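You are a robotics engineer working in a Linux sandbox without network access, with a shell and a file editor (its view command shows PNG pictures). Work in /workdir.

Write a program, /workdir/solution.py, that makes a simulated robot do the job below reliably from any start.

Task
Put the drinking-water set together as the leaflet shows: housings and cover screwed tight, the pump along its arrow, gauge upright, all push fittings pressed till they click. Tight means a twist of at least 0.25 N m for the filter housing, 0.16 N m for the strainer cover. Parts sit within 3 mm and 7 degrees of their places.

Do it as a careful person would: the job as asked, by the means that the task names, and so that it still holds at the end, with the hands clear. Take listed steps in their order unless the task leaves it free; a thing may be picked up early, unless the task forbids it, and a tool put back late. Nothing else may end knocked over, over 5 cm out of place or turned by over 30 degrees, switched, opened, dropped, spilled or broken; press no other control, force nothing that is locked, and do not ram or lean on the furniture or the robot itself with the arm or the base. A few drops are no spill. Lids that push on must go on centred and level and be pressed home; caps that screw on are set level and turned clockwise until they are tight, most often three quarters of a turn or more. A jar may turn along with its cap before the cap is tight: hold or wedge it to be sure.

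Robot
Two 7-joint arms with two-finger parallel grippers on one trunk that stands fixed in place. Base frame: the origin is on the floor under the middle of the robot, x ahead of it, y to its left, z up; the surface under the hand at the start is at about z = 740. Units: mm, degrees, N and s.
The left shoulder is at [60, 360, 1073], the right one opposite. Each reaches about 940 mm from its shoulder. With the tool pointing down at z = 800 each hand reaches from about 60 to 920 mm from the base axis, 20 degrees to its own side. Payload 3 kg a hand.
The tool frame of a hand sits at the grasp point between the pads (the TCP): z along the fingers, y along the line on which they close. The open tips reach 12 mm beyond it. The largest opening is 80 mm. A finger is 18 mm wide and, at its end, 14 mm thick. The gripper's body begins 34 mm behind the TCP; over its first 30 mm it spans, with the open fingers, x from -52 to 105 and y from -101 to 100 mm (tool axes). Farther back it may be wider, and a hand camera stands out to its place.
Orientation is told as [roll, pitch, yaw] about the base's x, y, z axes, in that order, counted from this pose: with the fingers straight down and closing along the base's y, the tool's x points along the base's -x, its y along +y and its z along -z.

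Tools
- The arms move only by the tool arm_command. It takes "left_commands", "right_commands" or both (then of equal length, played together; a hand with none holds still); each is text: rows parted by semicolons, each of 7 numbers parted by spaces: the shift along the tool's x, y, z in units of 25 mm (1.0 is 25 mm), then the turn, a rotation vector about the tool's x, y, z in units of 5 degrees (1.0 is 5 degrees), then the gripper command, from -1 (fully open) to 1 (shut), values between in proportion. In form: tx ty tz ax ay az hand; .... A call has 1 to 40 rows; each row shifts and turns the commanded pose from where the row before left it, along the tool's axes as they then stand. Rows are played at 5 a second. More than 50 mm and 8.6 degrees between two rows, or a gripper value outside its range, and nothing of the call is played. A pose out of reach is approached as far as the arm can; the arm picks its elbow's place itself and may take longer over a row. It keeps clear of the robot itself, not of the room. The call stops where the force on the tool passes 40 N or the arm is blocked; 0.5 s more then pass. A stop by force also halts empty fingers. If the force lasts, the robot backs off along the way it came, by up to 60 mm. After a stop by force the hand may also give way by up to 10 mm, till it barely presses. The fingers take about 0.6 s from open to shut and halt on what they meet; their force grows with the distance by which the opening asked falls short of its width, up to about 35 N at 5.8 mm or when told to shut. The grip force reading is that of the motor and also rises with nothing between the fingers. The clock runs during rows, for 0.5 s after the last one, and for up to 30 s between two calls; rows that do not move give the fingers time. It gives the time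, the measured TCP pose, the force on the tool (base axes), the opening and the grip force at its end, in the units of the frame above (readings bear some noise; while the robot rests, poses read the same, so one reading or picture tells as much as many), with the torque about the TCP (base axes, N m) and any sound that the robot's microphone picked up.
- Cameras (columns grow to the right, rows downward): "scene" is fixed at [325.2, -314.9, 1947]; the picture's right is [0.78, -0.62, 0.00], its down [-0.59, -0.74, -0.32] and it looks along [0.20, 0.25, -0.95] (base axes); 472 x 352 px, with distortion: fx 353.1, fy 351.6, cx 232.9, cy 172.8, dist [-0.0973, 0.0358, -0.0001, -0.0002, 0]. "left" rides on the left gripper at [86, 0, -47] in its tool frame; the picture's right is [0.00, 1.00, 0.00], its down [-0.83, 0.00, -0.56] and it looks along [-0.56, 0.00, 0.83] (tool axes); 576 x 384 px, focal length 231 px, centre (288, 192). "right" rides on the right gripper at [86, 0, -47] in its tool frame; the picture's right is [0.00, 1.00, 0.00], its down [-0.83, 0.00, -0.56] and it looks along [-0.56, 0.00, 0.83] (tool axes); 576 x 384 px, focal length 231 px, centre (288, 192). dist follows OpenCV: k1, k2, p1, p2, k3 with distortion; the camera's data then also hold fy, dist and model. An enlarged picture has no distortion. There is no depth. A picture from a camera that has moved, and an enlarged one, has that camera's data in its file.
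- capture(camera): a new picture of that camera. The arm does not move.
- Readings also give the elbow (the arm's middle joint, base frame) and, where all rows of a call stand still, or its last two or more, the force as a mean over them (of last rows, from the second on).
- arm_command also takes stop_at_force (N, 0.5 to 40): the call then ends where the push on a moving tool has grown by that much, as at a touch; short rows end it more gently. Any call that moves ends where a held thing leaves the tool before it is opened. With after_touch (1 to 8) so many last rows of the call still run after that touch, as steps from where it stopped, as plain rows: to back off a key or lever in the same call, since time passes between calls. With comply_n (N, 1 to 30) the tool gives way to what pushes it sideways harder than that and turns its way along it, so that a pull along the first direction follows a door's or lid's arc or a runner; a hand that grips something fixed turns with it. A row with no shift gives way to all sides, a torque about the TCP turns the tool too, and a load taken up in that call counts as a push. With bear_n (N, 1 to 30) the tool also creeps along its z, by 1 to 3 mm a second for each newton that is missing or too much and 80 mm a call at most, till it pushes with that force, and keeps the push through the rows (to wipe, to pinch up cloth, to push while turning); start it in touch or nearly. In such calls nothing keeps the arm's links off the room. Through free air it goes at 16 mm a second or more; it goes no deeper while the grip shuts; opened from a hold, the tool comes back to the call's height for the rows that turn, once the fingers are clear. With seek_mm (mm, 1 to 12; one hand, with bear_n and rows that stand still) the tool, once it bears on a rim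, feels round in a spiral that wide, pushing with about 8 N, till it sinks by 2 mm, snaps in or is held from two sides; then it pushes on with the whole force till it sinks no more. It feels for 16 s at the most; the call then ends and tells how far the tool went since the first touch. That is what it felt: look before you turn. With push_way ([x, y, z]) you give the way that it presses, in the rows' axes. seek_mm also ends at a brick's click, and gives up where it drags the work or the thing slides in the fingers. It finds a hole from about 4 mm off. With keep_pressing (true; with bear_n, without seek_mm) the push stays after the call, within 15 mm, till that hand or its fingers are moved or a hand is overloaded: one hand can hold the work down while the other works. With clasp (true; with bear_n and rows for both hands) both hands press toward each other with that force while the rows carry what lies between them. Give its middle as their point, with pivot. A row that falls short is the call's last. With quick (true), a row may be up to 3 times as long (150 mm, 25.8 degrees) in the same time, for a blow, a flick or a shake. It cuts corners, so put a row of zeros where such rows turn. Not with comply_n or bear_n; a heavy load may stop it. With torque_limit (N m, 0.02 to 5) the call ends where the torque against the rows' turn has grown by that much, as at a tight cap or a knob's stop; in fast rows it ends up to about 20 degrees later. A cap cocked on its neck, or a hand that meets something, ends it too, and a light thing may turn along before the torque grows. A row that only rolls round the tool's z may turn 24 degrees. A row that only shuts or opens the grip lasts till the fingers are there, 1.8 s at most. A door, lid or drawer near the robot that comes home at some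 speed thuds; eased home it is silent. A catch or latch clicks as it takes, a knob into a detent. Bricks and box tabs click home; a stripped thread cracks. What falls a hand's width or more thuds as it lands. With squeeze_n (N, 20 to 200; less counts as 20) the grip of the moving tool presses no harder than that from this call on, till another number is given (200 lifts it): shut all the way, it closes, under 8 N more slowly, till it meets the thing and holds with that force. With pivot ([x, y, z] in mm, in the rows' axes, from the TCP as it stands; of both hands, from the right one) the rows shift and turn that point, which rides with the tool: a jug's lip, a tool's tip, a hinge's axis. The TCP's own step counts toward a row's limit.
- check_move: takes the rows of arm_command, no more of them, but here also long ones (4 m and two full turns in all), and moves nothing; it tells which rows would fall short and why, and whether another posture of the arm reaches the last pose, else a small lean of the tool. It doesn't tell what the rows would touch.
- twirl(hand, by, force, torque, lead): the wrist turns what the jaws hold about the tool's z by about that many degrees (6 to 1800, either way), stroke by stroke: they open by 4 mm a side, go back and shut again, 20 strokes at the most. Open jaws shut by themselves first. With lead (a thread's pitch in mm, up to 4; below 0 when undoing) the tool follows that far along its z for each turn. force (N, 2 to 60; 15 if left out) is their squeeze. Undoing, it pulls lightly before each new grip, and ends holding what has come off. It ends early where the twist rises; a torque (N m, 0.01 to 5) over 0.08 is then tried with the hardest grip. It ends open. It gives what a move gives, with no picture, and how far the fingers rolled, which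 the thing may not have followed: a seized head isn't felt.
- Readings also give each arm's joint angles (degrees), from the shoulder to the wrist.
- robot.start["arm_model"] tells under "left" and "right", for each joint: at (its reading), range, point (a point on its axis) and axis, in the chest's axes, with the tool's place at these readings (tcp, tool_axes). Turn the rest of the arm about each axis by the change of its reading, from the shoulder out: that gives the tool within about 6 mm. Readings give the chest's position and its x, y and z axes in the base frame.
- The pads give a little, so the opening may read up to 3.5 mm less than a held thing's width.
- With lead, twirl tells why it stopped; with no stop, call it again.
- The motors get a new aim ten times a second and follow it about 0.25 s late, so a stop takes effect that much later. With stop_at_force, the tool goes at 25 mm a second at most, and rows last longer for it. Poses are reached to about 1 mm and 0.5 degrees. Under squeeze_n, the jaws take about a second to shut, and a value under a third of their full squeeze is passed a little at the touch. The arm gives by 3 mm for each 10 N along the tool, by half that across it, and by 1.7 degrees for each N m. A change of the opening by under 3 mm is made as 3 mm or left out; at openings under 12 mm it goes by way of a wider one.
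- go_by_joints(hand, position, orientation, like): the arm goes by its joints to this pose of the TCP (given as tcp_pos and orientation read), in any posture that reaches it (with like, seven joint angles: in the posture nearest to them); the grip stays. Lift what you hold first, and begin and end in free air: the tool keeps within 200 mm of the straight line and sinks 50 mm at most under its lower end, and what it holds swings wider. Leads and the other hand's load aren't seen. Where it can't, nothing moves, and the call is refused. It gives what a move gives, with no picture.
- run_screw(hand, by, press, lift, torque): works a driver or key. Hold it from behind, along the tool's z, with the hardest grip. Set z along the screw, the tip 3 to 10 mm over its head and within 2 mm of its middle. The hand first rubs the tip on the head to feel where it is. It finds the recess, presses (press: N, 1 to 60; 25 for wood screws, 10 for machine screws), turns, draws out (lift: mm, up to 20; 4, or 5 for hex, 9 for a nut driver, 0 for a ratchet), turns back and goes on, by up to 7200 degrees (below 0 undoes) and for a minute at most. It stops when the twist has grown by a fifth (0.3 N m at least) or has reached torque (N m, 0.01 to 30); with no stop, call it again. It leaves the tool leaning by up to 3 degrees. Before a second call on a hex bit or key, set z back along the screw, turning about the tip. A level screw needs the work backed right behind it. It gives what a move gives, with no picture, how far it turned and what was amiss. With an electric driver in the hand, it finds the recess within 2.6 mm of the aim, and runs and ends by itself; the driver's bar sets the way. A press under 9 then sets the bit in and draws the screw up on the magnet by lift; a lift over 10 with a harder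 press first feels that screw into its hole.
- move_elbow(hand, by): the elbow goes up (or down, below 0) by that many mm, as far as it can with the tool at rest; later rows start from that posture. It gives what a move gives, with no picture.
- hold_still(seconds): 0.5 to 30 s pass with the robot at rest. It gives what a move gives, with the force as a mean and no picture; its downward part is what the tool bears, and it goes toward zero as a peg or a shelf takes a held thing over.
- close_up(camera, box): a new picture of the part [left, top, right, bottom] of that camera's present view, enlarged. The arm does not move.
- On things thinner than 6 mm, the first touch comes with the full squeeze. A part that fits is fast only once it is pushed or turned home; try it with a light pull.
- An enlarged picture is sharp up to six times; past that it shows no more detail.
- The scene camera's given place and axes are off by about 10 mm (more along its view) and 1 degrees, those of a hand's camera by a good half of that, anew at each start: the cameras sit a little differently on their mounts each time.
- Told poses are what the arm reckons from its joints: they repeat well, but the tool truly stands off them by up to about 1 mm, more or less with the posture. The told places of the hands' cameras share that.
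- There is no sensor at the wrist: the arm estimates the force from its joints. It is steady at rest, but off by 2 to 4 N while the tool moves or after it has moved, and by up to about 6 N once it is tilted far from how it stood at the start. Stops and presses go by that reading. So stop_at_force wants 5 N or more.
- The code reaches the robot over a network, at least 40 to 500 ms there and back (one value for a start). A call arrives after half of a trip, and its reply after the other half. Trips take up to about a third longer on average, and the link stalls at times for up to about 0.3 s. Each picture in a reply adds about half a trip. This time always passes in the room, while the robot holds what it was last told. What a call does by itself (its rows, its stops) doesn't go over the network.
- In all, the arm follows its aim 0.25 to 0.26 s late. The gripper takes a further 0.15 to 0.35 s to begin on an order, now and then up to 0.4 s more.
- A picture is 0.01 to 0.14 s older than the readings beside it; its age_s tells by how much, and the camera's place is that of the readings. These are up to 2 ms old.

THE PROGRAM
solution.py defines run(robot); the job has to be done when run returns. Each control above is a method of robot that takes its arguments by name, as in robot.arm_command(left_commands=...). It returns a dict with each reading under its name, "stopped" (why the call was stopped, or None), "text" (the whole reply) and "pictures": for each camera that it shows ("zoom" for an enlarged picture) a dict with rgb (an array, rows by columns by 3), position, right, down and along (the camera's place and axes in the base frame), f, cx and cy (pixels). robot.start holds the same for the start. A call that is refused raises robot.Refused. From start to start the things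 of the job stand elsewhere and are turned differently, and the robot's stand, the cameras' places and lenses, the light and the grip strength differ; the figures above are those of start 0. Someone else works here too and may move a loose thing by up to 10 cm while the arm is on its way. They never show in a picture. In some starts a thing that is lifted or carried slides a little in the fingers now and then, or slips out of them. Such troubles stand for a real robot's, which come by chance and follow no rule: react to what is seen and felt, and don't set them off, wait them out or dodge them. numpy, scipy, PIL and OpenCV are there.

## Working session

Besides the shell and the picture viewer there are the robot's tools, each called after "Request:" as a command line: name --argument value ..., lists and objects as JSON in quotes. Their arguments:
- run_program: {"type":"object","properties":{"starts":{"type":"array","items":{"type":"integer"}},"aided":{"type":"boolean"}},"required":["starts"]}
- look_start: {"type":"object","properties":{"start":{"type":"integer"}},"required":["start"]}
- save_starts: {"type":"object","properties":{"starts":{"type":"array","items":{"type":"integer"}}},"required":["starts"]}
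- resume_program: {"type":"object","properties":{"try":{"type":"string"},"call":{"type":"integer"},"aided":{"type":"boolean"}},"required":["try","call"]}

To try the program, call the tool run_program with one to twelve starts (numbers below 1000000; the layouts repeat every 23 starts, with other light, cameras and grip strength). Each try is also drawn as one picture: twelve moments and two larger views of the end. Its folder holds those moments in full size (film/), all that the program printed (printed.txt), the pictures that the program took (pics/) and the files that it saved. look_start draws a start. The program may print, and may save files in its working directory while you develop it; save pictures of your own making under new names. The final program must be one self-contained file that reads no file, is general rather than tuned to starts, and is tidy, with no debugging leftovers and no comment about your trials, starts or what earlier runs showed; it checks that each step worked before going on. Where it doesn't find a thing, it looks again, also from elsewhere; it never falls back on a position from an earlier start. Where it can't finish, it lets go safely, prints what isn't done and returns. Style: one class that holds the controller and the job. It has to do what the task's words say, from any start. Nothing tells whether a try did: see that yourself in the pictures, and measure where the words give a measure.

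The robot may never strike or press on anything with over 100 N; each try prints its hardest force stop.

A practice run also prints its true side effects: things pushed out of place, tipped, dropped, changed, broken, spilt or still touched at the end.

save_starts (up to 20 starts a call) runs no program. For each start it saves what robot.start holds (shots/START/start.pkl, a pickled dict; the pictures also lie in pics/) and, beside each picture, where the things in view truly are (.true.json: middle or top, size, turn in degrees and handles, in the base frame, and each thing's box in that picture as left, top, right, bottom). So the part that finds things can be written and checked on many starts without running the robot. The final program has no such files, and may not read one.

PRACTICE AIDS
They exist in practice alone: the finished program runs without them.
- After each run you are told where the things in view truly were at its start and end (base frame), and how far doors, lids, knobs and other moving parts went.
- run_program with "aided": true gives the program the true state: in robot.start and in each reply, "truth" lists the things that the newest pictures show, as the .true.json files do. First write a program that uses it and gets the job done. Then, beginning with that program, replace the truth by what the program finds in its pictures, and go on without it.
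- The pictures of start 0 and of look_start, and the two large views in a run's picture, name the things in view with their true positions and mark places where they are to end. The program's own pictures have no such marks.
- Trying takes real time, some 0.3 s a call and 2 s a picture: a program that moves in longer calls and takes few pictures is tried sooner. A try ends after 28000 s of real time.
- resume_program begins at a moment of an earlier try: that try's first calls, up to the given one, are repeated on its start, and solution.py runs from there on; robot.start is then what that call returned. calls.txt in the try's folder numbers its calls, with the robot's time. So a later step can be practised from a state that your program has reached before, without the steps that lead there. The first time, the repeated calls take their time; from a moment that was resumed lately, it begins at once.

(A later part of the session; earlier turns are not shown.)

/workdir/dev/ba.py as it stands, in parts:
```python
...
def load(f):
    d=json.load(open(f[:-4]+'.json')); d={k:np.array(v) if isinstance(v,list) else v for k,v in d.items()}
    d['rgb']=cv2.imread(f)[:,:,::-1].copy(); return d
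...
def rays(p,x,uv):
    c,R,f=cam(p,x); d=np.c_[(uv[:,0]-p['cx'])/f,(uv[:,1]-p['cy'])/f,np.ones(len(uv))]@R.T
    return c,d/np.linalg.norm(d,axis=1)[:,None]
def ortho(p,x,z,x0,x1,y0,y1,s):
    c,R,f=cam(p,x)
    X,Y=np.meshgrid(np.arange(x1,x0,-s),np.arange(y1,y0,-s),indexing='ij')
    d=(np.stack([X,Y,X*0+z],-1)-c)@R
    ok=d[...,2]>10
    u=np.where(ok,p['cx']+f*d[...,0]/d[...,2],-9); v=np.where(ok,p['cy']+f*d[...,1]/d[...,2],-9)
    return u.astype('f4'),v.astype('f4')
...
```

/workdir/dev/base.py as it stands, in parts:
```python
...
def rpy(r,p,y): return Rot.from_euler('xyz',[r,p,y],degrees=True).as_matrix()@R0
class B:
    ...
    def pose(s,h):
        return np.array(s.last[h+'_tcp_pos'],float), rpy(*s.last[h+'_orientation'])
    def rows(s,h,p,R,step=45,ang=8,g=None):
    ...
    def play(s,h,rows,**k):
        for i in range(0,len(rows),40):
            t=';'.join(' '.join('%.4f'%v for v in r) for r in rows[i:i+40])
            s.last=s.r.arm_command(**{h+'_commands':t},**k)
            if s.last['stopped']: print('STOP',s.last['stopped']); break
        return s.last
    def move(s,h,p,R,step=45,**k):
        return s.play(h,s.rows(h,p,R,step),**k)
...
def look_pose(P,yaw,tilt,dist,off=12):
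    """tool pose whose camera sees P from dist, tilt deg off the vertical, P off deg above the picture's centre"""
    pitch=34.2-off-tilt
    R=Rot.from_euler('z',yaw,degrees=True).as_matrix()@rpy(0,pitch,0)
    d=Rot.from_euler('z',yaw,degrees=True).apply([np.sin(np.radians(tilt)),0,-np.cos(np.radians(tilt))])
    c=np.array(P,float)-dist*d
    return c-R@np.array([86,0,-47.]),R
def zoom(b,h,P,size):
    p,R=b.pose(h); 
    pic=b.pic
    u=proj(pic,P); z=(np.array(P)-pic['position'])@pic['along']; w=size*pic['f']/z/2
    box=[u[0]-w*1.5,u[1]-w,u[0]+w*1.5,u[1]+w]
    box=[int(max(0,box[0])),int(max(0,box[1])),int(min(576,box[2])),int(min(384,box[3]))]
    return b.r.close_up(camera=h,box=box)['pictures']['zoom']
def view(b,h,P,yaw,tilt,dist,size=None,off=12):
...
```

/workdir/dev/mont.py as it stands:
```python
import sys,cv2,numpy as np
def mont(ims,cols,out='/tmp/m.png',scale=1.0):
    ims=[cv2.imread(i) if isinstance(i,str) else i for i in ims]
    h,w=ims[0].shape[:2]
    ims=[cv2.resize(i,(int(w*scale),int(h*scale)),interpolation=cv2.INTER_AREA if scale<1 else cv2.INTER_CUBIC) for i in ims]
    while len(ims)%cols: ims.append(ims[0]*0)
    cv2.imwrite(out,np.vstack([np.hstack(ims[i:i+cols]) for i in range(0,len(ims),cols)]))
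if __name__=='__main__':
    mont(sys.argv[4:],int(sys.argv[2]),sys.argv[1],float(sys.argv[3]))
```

```bash
cd /workdir; cat dev/base.py > solution.py; cat >> solution.py <<'EOF'
def run(robot):
    np.set_printoptions(precision=2,suppress=True,linewidth=200)
    b=B(robot); h='right'
    def show(t): print(t,b.last['time'],b.last[h+'_tcp_pos'],b.last[h+'_orientation'],b.last[h+'_force'])
    Z=lambda a:Rot.from_euler('z',a,degrees=True).as_matrix()
    b.move('left',[520,130,1000],rpy(0,0,0))
    p,R=look_pose([520,130,1050],90,90,400,off=5)
    b.move(h,p,Z(90)@rpy(0,0,0)); b.move(h,p,R); show('cam')
    for yaw in (0,-90):
        b.move('left',[520,130,1000],rpy(0,0,yaw))
        b.pic=robot.capture(camera=h)['pictures'][h]
        zoom(b,h,[520,130,1090],260); print(b.last['left_tcp_pos'],b.last['left_orientation'])
    b.move('left',[450,450,1050],rpy(0,0,0))
    b.move(h,[560,-200,1000],Z(90)@rpy(0,0,0))
    for yaw,tilt,d in [(0,60,260),(90,55,300),(0,0,230)]:
        view(b,h,[680,-60,780],yaw,tilt,d)
        for P in ([680,-170,780],[680,-60,780],[680,50,780]): zoom(b,h,P,135)
    view(b,h,[600,-400,760],0,0,260,150)
    view(b,h,[600,-400,760],0,50,260,150)
    b.move(h,[600,-400,1050],rpy(0,0,0))
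    view(b,h,[950,-60,850],90,60,520)
    b.move(h,[600,-400,1050],Z(90)@rpy(0,0,0))
    def probe(R,P,z0,tag,g=-1):
        b.g[h]=g
        b.move(h,[P[0],P[1],920],R); b.move(h,[P[0],P[1],z0],R)
        b.play(h,b.rows(h,[P[0],P[1],735],R,step=3),stop_at_force=6)
        show(tag); p,Rm=b.pose(h)
        print('   down in tool',Rm.T@[0,0,-1],'height',p[2]-740,b.last[h+'_ft_torque'],b.last[h+'_joint angles'])
        b.move(h,[P[0],P[1],920],R)
    b.move(h,[600,-600,1000],Z(90)@rpy(0,0,0))
    for t in (55,65,75,85):
        probe(Z(110)@rpy(0,t,0),[700,-750],770+t*.6,'camera high %d'%t)
    b.move(h,[600,-600,1000],Z(90)@rpy(0,0,0))
    b.move(h,[600,-600,1000],Z(-60)@rpy(0,0,0))
    for t in (40,55,65):
        probe(Z(-70)@rpy(0,-t,0),[700,-750],770+t*1.2,'camera low %d'%t)
EOF
```

```text
(no output)
```

Request:
run_program --starts '[0]'

```text
start 0: the program ran to its end; ended at 128 s after 79 calls; force stops 0; side effects: none; picture: runs/008_start0/film.png
truly, at the start (base frame, mm): seal ring middle [522.0, 329.0, 750.0], turned -96.0 degrees; white cartridge middle [604.0, 225.0, 775.0], turned -85.0 degrees; seal ring middle [612.0, 319.0, 750.0], turned -96.0 degrees; black cartridge middle [384.0, 249.0, 775.0], turned -12.0 degrees; seal ring middle [701.0, 309.0, 750.0], turned -96.0 degrees; orange cartridge middle [819.0, 322.0, 775.0], turned -74.0 degrees; strainer mesh middle [583.0, 463.0, 757.0], turned 6.0 degrees; filter housing middle [918.0, -346.0, 768.0], turned 166.0 degrees; filter housing middle [815.0, -208.0, 768.0], turned -89.0 degrees; filter housing middle [466.0, 149.0, 768.0], turned 35.0 degrees; strainer cover middle [528.0, -16.0, 760.0], turned -29.0 degrees; water pump middle [715.0, -421.0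, 765.0], turned -146.0 degrees; link pipe middle [449.0, -337.0, 748.0], turned -78.0 degrees; blue hose tail middle [456.0, -80.0, 749.0], turned 45.0 degrees; link pipe middle [890.0, -476.0, 748.0], turned 110.0 degrees; green hose tail middle [817.0, -488.0, 749.0], turned 60.0 degrees
truly, at the end (base frame, mm): seal ring middle [522.0, 329.0, 750.0], turned -96.0 degrees; white cartridge middle [604.0, 225.0, 775.0], turned -85.0 degrees; seal ring middle [612.0, 319.0, 750.0], turned -96.0 degrees; black cartridge middle [384.0, 249.0, 775.0], turned -12.0 degrees; seal ring middle [701.0, 309.0, 750.0], turned -96.0 degrees; orange cartridge middle [819.0, 322.0, 775.0], turned -74.0 degrees; strainer mesh middle [583.0, 463.0, 757.0], turned 6.0 degrees; filter housing middle [918.0, -346.0, 768.0], turned 166.0 degrees; filter housing middle [815.0, -208.0, 768.0], turned -89.0 degrees; filter housing middle [466.0, 149.0, 768.0], turned 35.0 degrees; strainer cover middle [528.0, -16.0, 760.0], turned -29.0 degrees; water pump middle [715.0, -421.0, 765.0], turned -146.0 degrees; link pipe middle [449.0, -337.0, 748.0], turned -78.0 degrees; blue hose tail middle [456.0, -80.0, 749.0], turned 45.0 degrees; link pipe middle [890.0, -476.0, 748.0], turned 110.0 degrees; green hose tail middle [817.0, -488.0, 749.0], turned 60.0 degrees
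now lies on the row's line, as far along as the tool got
camera high 55 66.3 [698.9, -749.8, 756.3] [0.3, 54.5, 110.2] [-1.2, 1.5, 1.1]
   down in tool [-0.81 -0.    0.58] height 16.299999999999955 [-0.07, 0.13, 0.13] [-51.2, 60.8, 30.0, 88.9, -119.3, 50.3, -53.4]
STOP stopped in row 16 (right hand): the force on the tool changed by as much as was asked; the commanded pose now lies on the row's line, as far along as the tool got
camera high 65 74.7 [700.1, -749.2, 767.7] [0.3, 64.7, 110.4] [-2.9, 1.0, 2.2]
   down in tool [-0.9  -0.    0.43] height 27.700000000000045 [-0.02, 0.27, 0.26] [-47.6, 59.3, 27.2, 91.3, -127.5, 57.5, -44.3]
STOP stopped in row 14 (right hand): the force on the tool changed by as much as was asked; the commanded pose now lies on the row's line, as far along as the tool got
camera high 75 84.2 [700.6, -748.8, 778.8] [-0.1, 75.2, 110.2] [-2.9, 1.7, 2.2]
   down in tool [-0.97  0.    0.26] height 38.799999999999955 [-0.2, 0.33, 0.34] [-43.5, 59.0, 24.0, 93.0, -133.8, 66.3, -37.1]
STOP stopped in row 13 (right hand): the force on the tool changed by as much as was asked; the commanded pose now lies on the row's line, as far along as the tool got
camera high 85 91.3 [700.4, -750.0, 788.2] [-0.9, 85.1, 109.4] [-2.2, 1.7, 3.1]
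   down in tool [-1.    0.    0.09] height 48.200000000000045 [0.02, 0.33, 0.13] [-40.5, 60.3, 21.9, 93.4, -138.7, 75.9, -32.6]
STOP stopped in row 20 (right hand): the force on the tool changed by as much as was asked; the commanded pose now lies on the row's line, as far along as the tool got
camera low 40 108.0 [699.7, -749.5, 764.0] [-0.4, -40.0, -69.8] [-0.6, 0.5, 1.5]
   down in tool [0.64 0.01 0.77] height 24.0 [-0.12, 0.24, -0.07] [-33.8, 54.7, 4.0, 86.6, -80.6, 27.0, 108.7]
STOP stopped in row 18 (right hand): the force on the tool changed by as much as was asked; the commanded pose now lies on the row's line, as far along as the tool got
camera low 55 118.7 [700.6, -750.4, 790.3] [-0.1, -54.9, -70.0] [-1.7, 1.5, 1.2]
   down in tool [0.82 0.   0.58] height 50.299999999999955 [-0.13, 0.17, 0.13] [-65.3, 66.0, 48.7, 93.0, -128.0, 60.9, 118.7]
STOP stopped in row 15 (right hand): the force on the tool changed by as much as was asked; the commanded pose now lies on the row's line, as far along as the tool got
camera low 65 126.7 [700.2, -749.2, 809.8] [-0.2, -65.0, -69.9] [-1.8, 1.1, 1.9]
   down in tool [0.91 0.   0.42] height 69.79999999999995 [0.12, 0.3, 0.23] [-71.8, 73.2, 58.5, 97.8, -144.9, 74.6, 118.8]
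```

```bash
cd /workdir/runs/008_start0; grep -v STOP printed.txt | head -12; cd pics; ls *.png | tr '\n' ' '; python3 ../../../dev/mont.py /tmp/m.png 2 1.4 $(ls *_zoom.png | sed -n 1,2p);  python3 ../../../dev/mont.py /tmp/m2.png 3 1 $(ls *_zoom.png | sed -n 3,13p) $(ls *_right.png | tail -1)
```

```text
cam 6.7 [520.1, -186.9, 1101.8] [0.1, -61.0, 89.5] [-2.3, -0.7, 0.4]
[519.1, 129.8, 999.9] [0.0, 0.0, 0.0]
[520.3, 130.2, 1000.3] [-0.1, 0.0, -90.2]
view [680, -60, 780] 0 60 260 [551.3, -60.0, 926.0] [-0.1, -37.3, 0.0]
view [680, -60, 780] 90 55 300 [680.7, -208.2, 959.7] [-0.3, -32.6, 90.1]
view [680, -60, 780] 0 0 230 [735.9, -71.4, 949.8] [3.4, 18.8, 7.1]
view [600, -400, 760] 0 0 260 [661.7, -400.2, 943.4] [0.0, 22.2, 0.0]
view [600, -400, 760] 0 50 260 [498.0, -400.0, 924.7] [-0.1, -27.6, 0.0]
view [950, -60, 850] 90 60 520 [846.3, -408.6, 1103.2] [7.2, -27.3, 60.7]
camera high 55 66.3 [698.9, -749.8, 756.3] [0.3, 54.5, 110.2] [-1.2, 1.5, 1.1]
   down in tool [-0.81 -0.    0.58] height 16.299999999999955 [-0.07, 0.13, 0.13] [-51.2, 60.8, 30.0, 88.9, -119.3, 50.3, -53.4]
camera high 65 74.7 [700.1, -749.2, 767.7] [0.3, 64.7, 110.4] [-2.9, 1.0, 2.2]
000_left.png 000_right.png 000_scene.png 006_right.png 007_zoom.png 009_right.png 010_zoom.png 018_right.png 019_zoom.png 020_zoom.png 021_zoom.png 026_right.png 027_zoom.png 028_zoom.png 029_zoom.png 034_right.png 035_zoom.png 036_zoom.png 037_zoom.png 042_right.png 043_zoom.png 048_right.png 049_zoom.png 055_right.png 
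```

View /tmp/m.png

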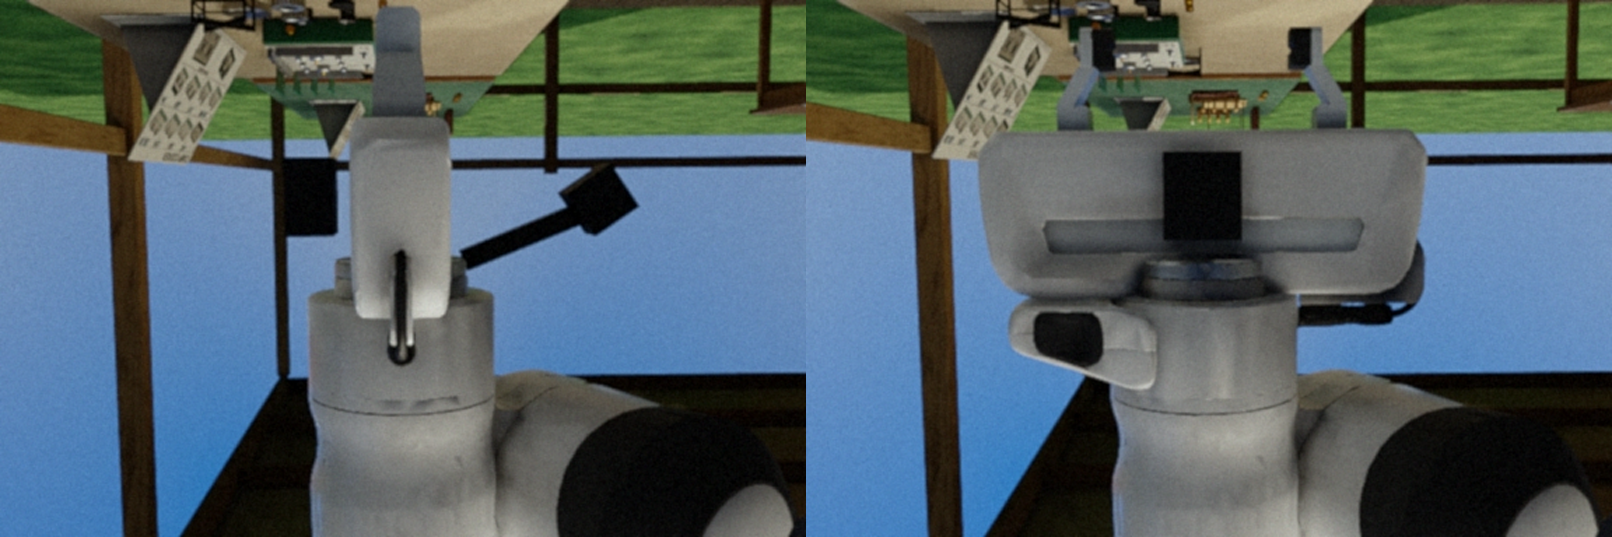

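View /tmp/m2.png

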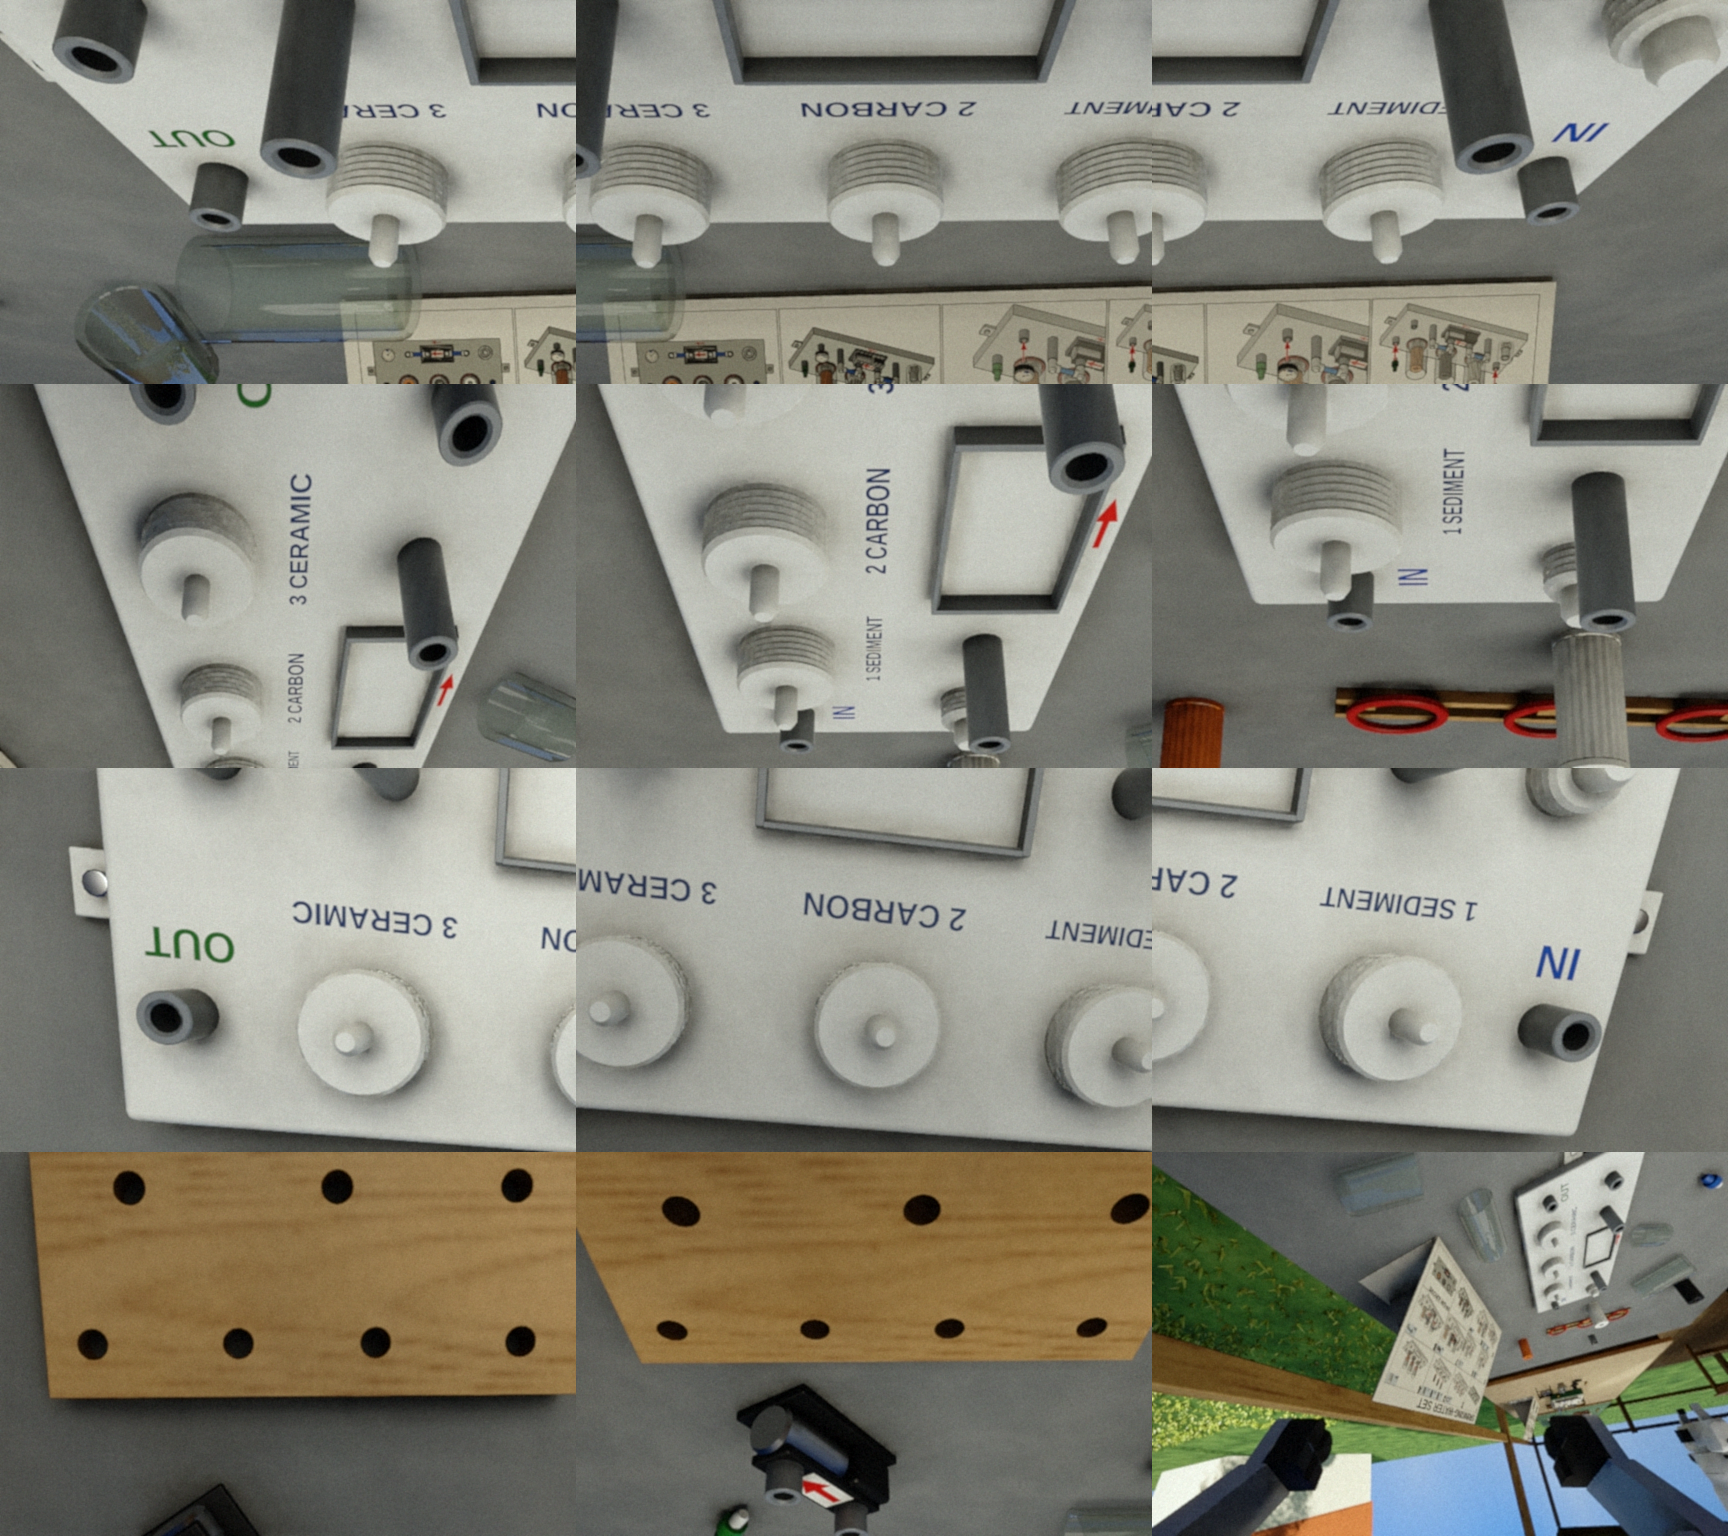

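```bash
cd /workdir
cat > /tmp/o.py <<'EOF'
import sys; sys.path.insert(0,'dev')
from ba import *
x=np.array([0.947,7.897,12.188,-0.176,0.364,0.543,0])
def tri(obs):
    A=np.zeros((3,3));b=np.zeros(3)
    for p,uv in obs:
        c,d=rays(p,x,np.array([uv],float));M=np.eye(3)-np.outer(d[0],d[0]);A+=M;b+=M@c
    return np.linalg.solve(A,b)
P=[load('runs/006_start0/pics/%03d_right.png'%i) for i in (6,10,15,20,23,27)]
print('corner FL',tri([(P[0],(477,51)),(P[1],(1099-576,37))]))
print('corner FR',tri([(P[0],(125,55)),(P[1],(643-576,37)),(P[5],(1640-1152,430-384))]))
print('corner BR',tri([(P[0],(148,213)),(P[1],(735-576,182)),(P[3],(237,607-384))]))
print('corner BL',tri([(P[0],(454,212)),(P[1],(1003-576,178)),(P[4],(802-576,657-384)),(P[5],(1299-1152,577-384))]))
print('tall L',tri([(P[0],(405,80)),(P[1],(979-576,117)),(P[2],(1441-1152,53)),(P[4],(906-576,611-384))]))
print('tall R',tri([(P[0],(206,81)),(P[1],(767-576,117)),(P[4],(922-576,428-384)),(P[5],(1535-1152,511-384))]))
print('gauge',tri([(P[0],(157,91)),(P[1],(705-576,100)),(P[5],(1584-1152,442-384))]))
print('in',tri([(P[0],(446,177)),(P[1],(1004-576,168)),(P[3],(477,442-384)),(P[4],(830-576,649-384))]))
print('out',tri([(P[0],(158,180)),(P[1],(738-576,170)),(P[2],(1285-1152,17))]))
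p=P[0]
u,v=ortho(p,x,764,570,790,-260,130,0.25)
g=cv2.remap(p['rgb'][:,:,::-1],u,v,cv2.INTER_CUBIC)
for X in range(580,790,20): cv2.putText(g,str(X),(0,int((790-X)*4)),0,.5,(0,0,255)); cv2.line(g,(30,int((790-X)*4)),(50,int((790-X)*4)),(0,0,255))
for Y in range(-240,130,20): cv2.putText(g,str(Y),(int((130-Y)*4),30),0,.5,(0,0,255)); cv2.line(g,(int((130-Y)*4),0),(int((130-Y)*4),20),(0,0,255))
cv2.imwrite('/tmp/m.png',g)
EOF
python3 /tmp/o.py
```

```text
corner FL [585.713 128.482 762.568]
corner FR [ 585.072 -229.543  759.948]
corner BR [ 751.867 -228.74   764.524]
corner BL [755.259 132.182 760.287]
tall L [621.468 -36.696 864.509]
tall R [ 623.113 -133.199  810.246]
gauge [ 624.614 -191.057  782.572]
in [711.635 103.114 781.728]
out [ 710.386 -200.803  782.903]
```

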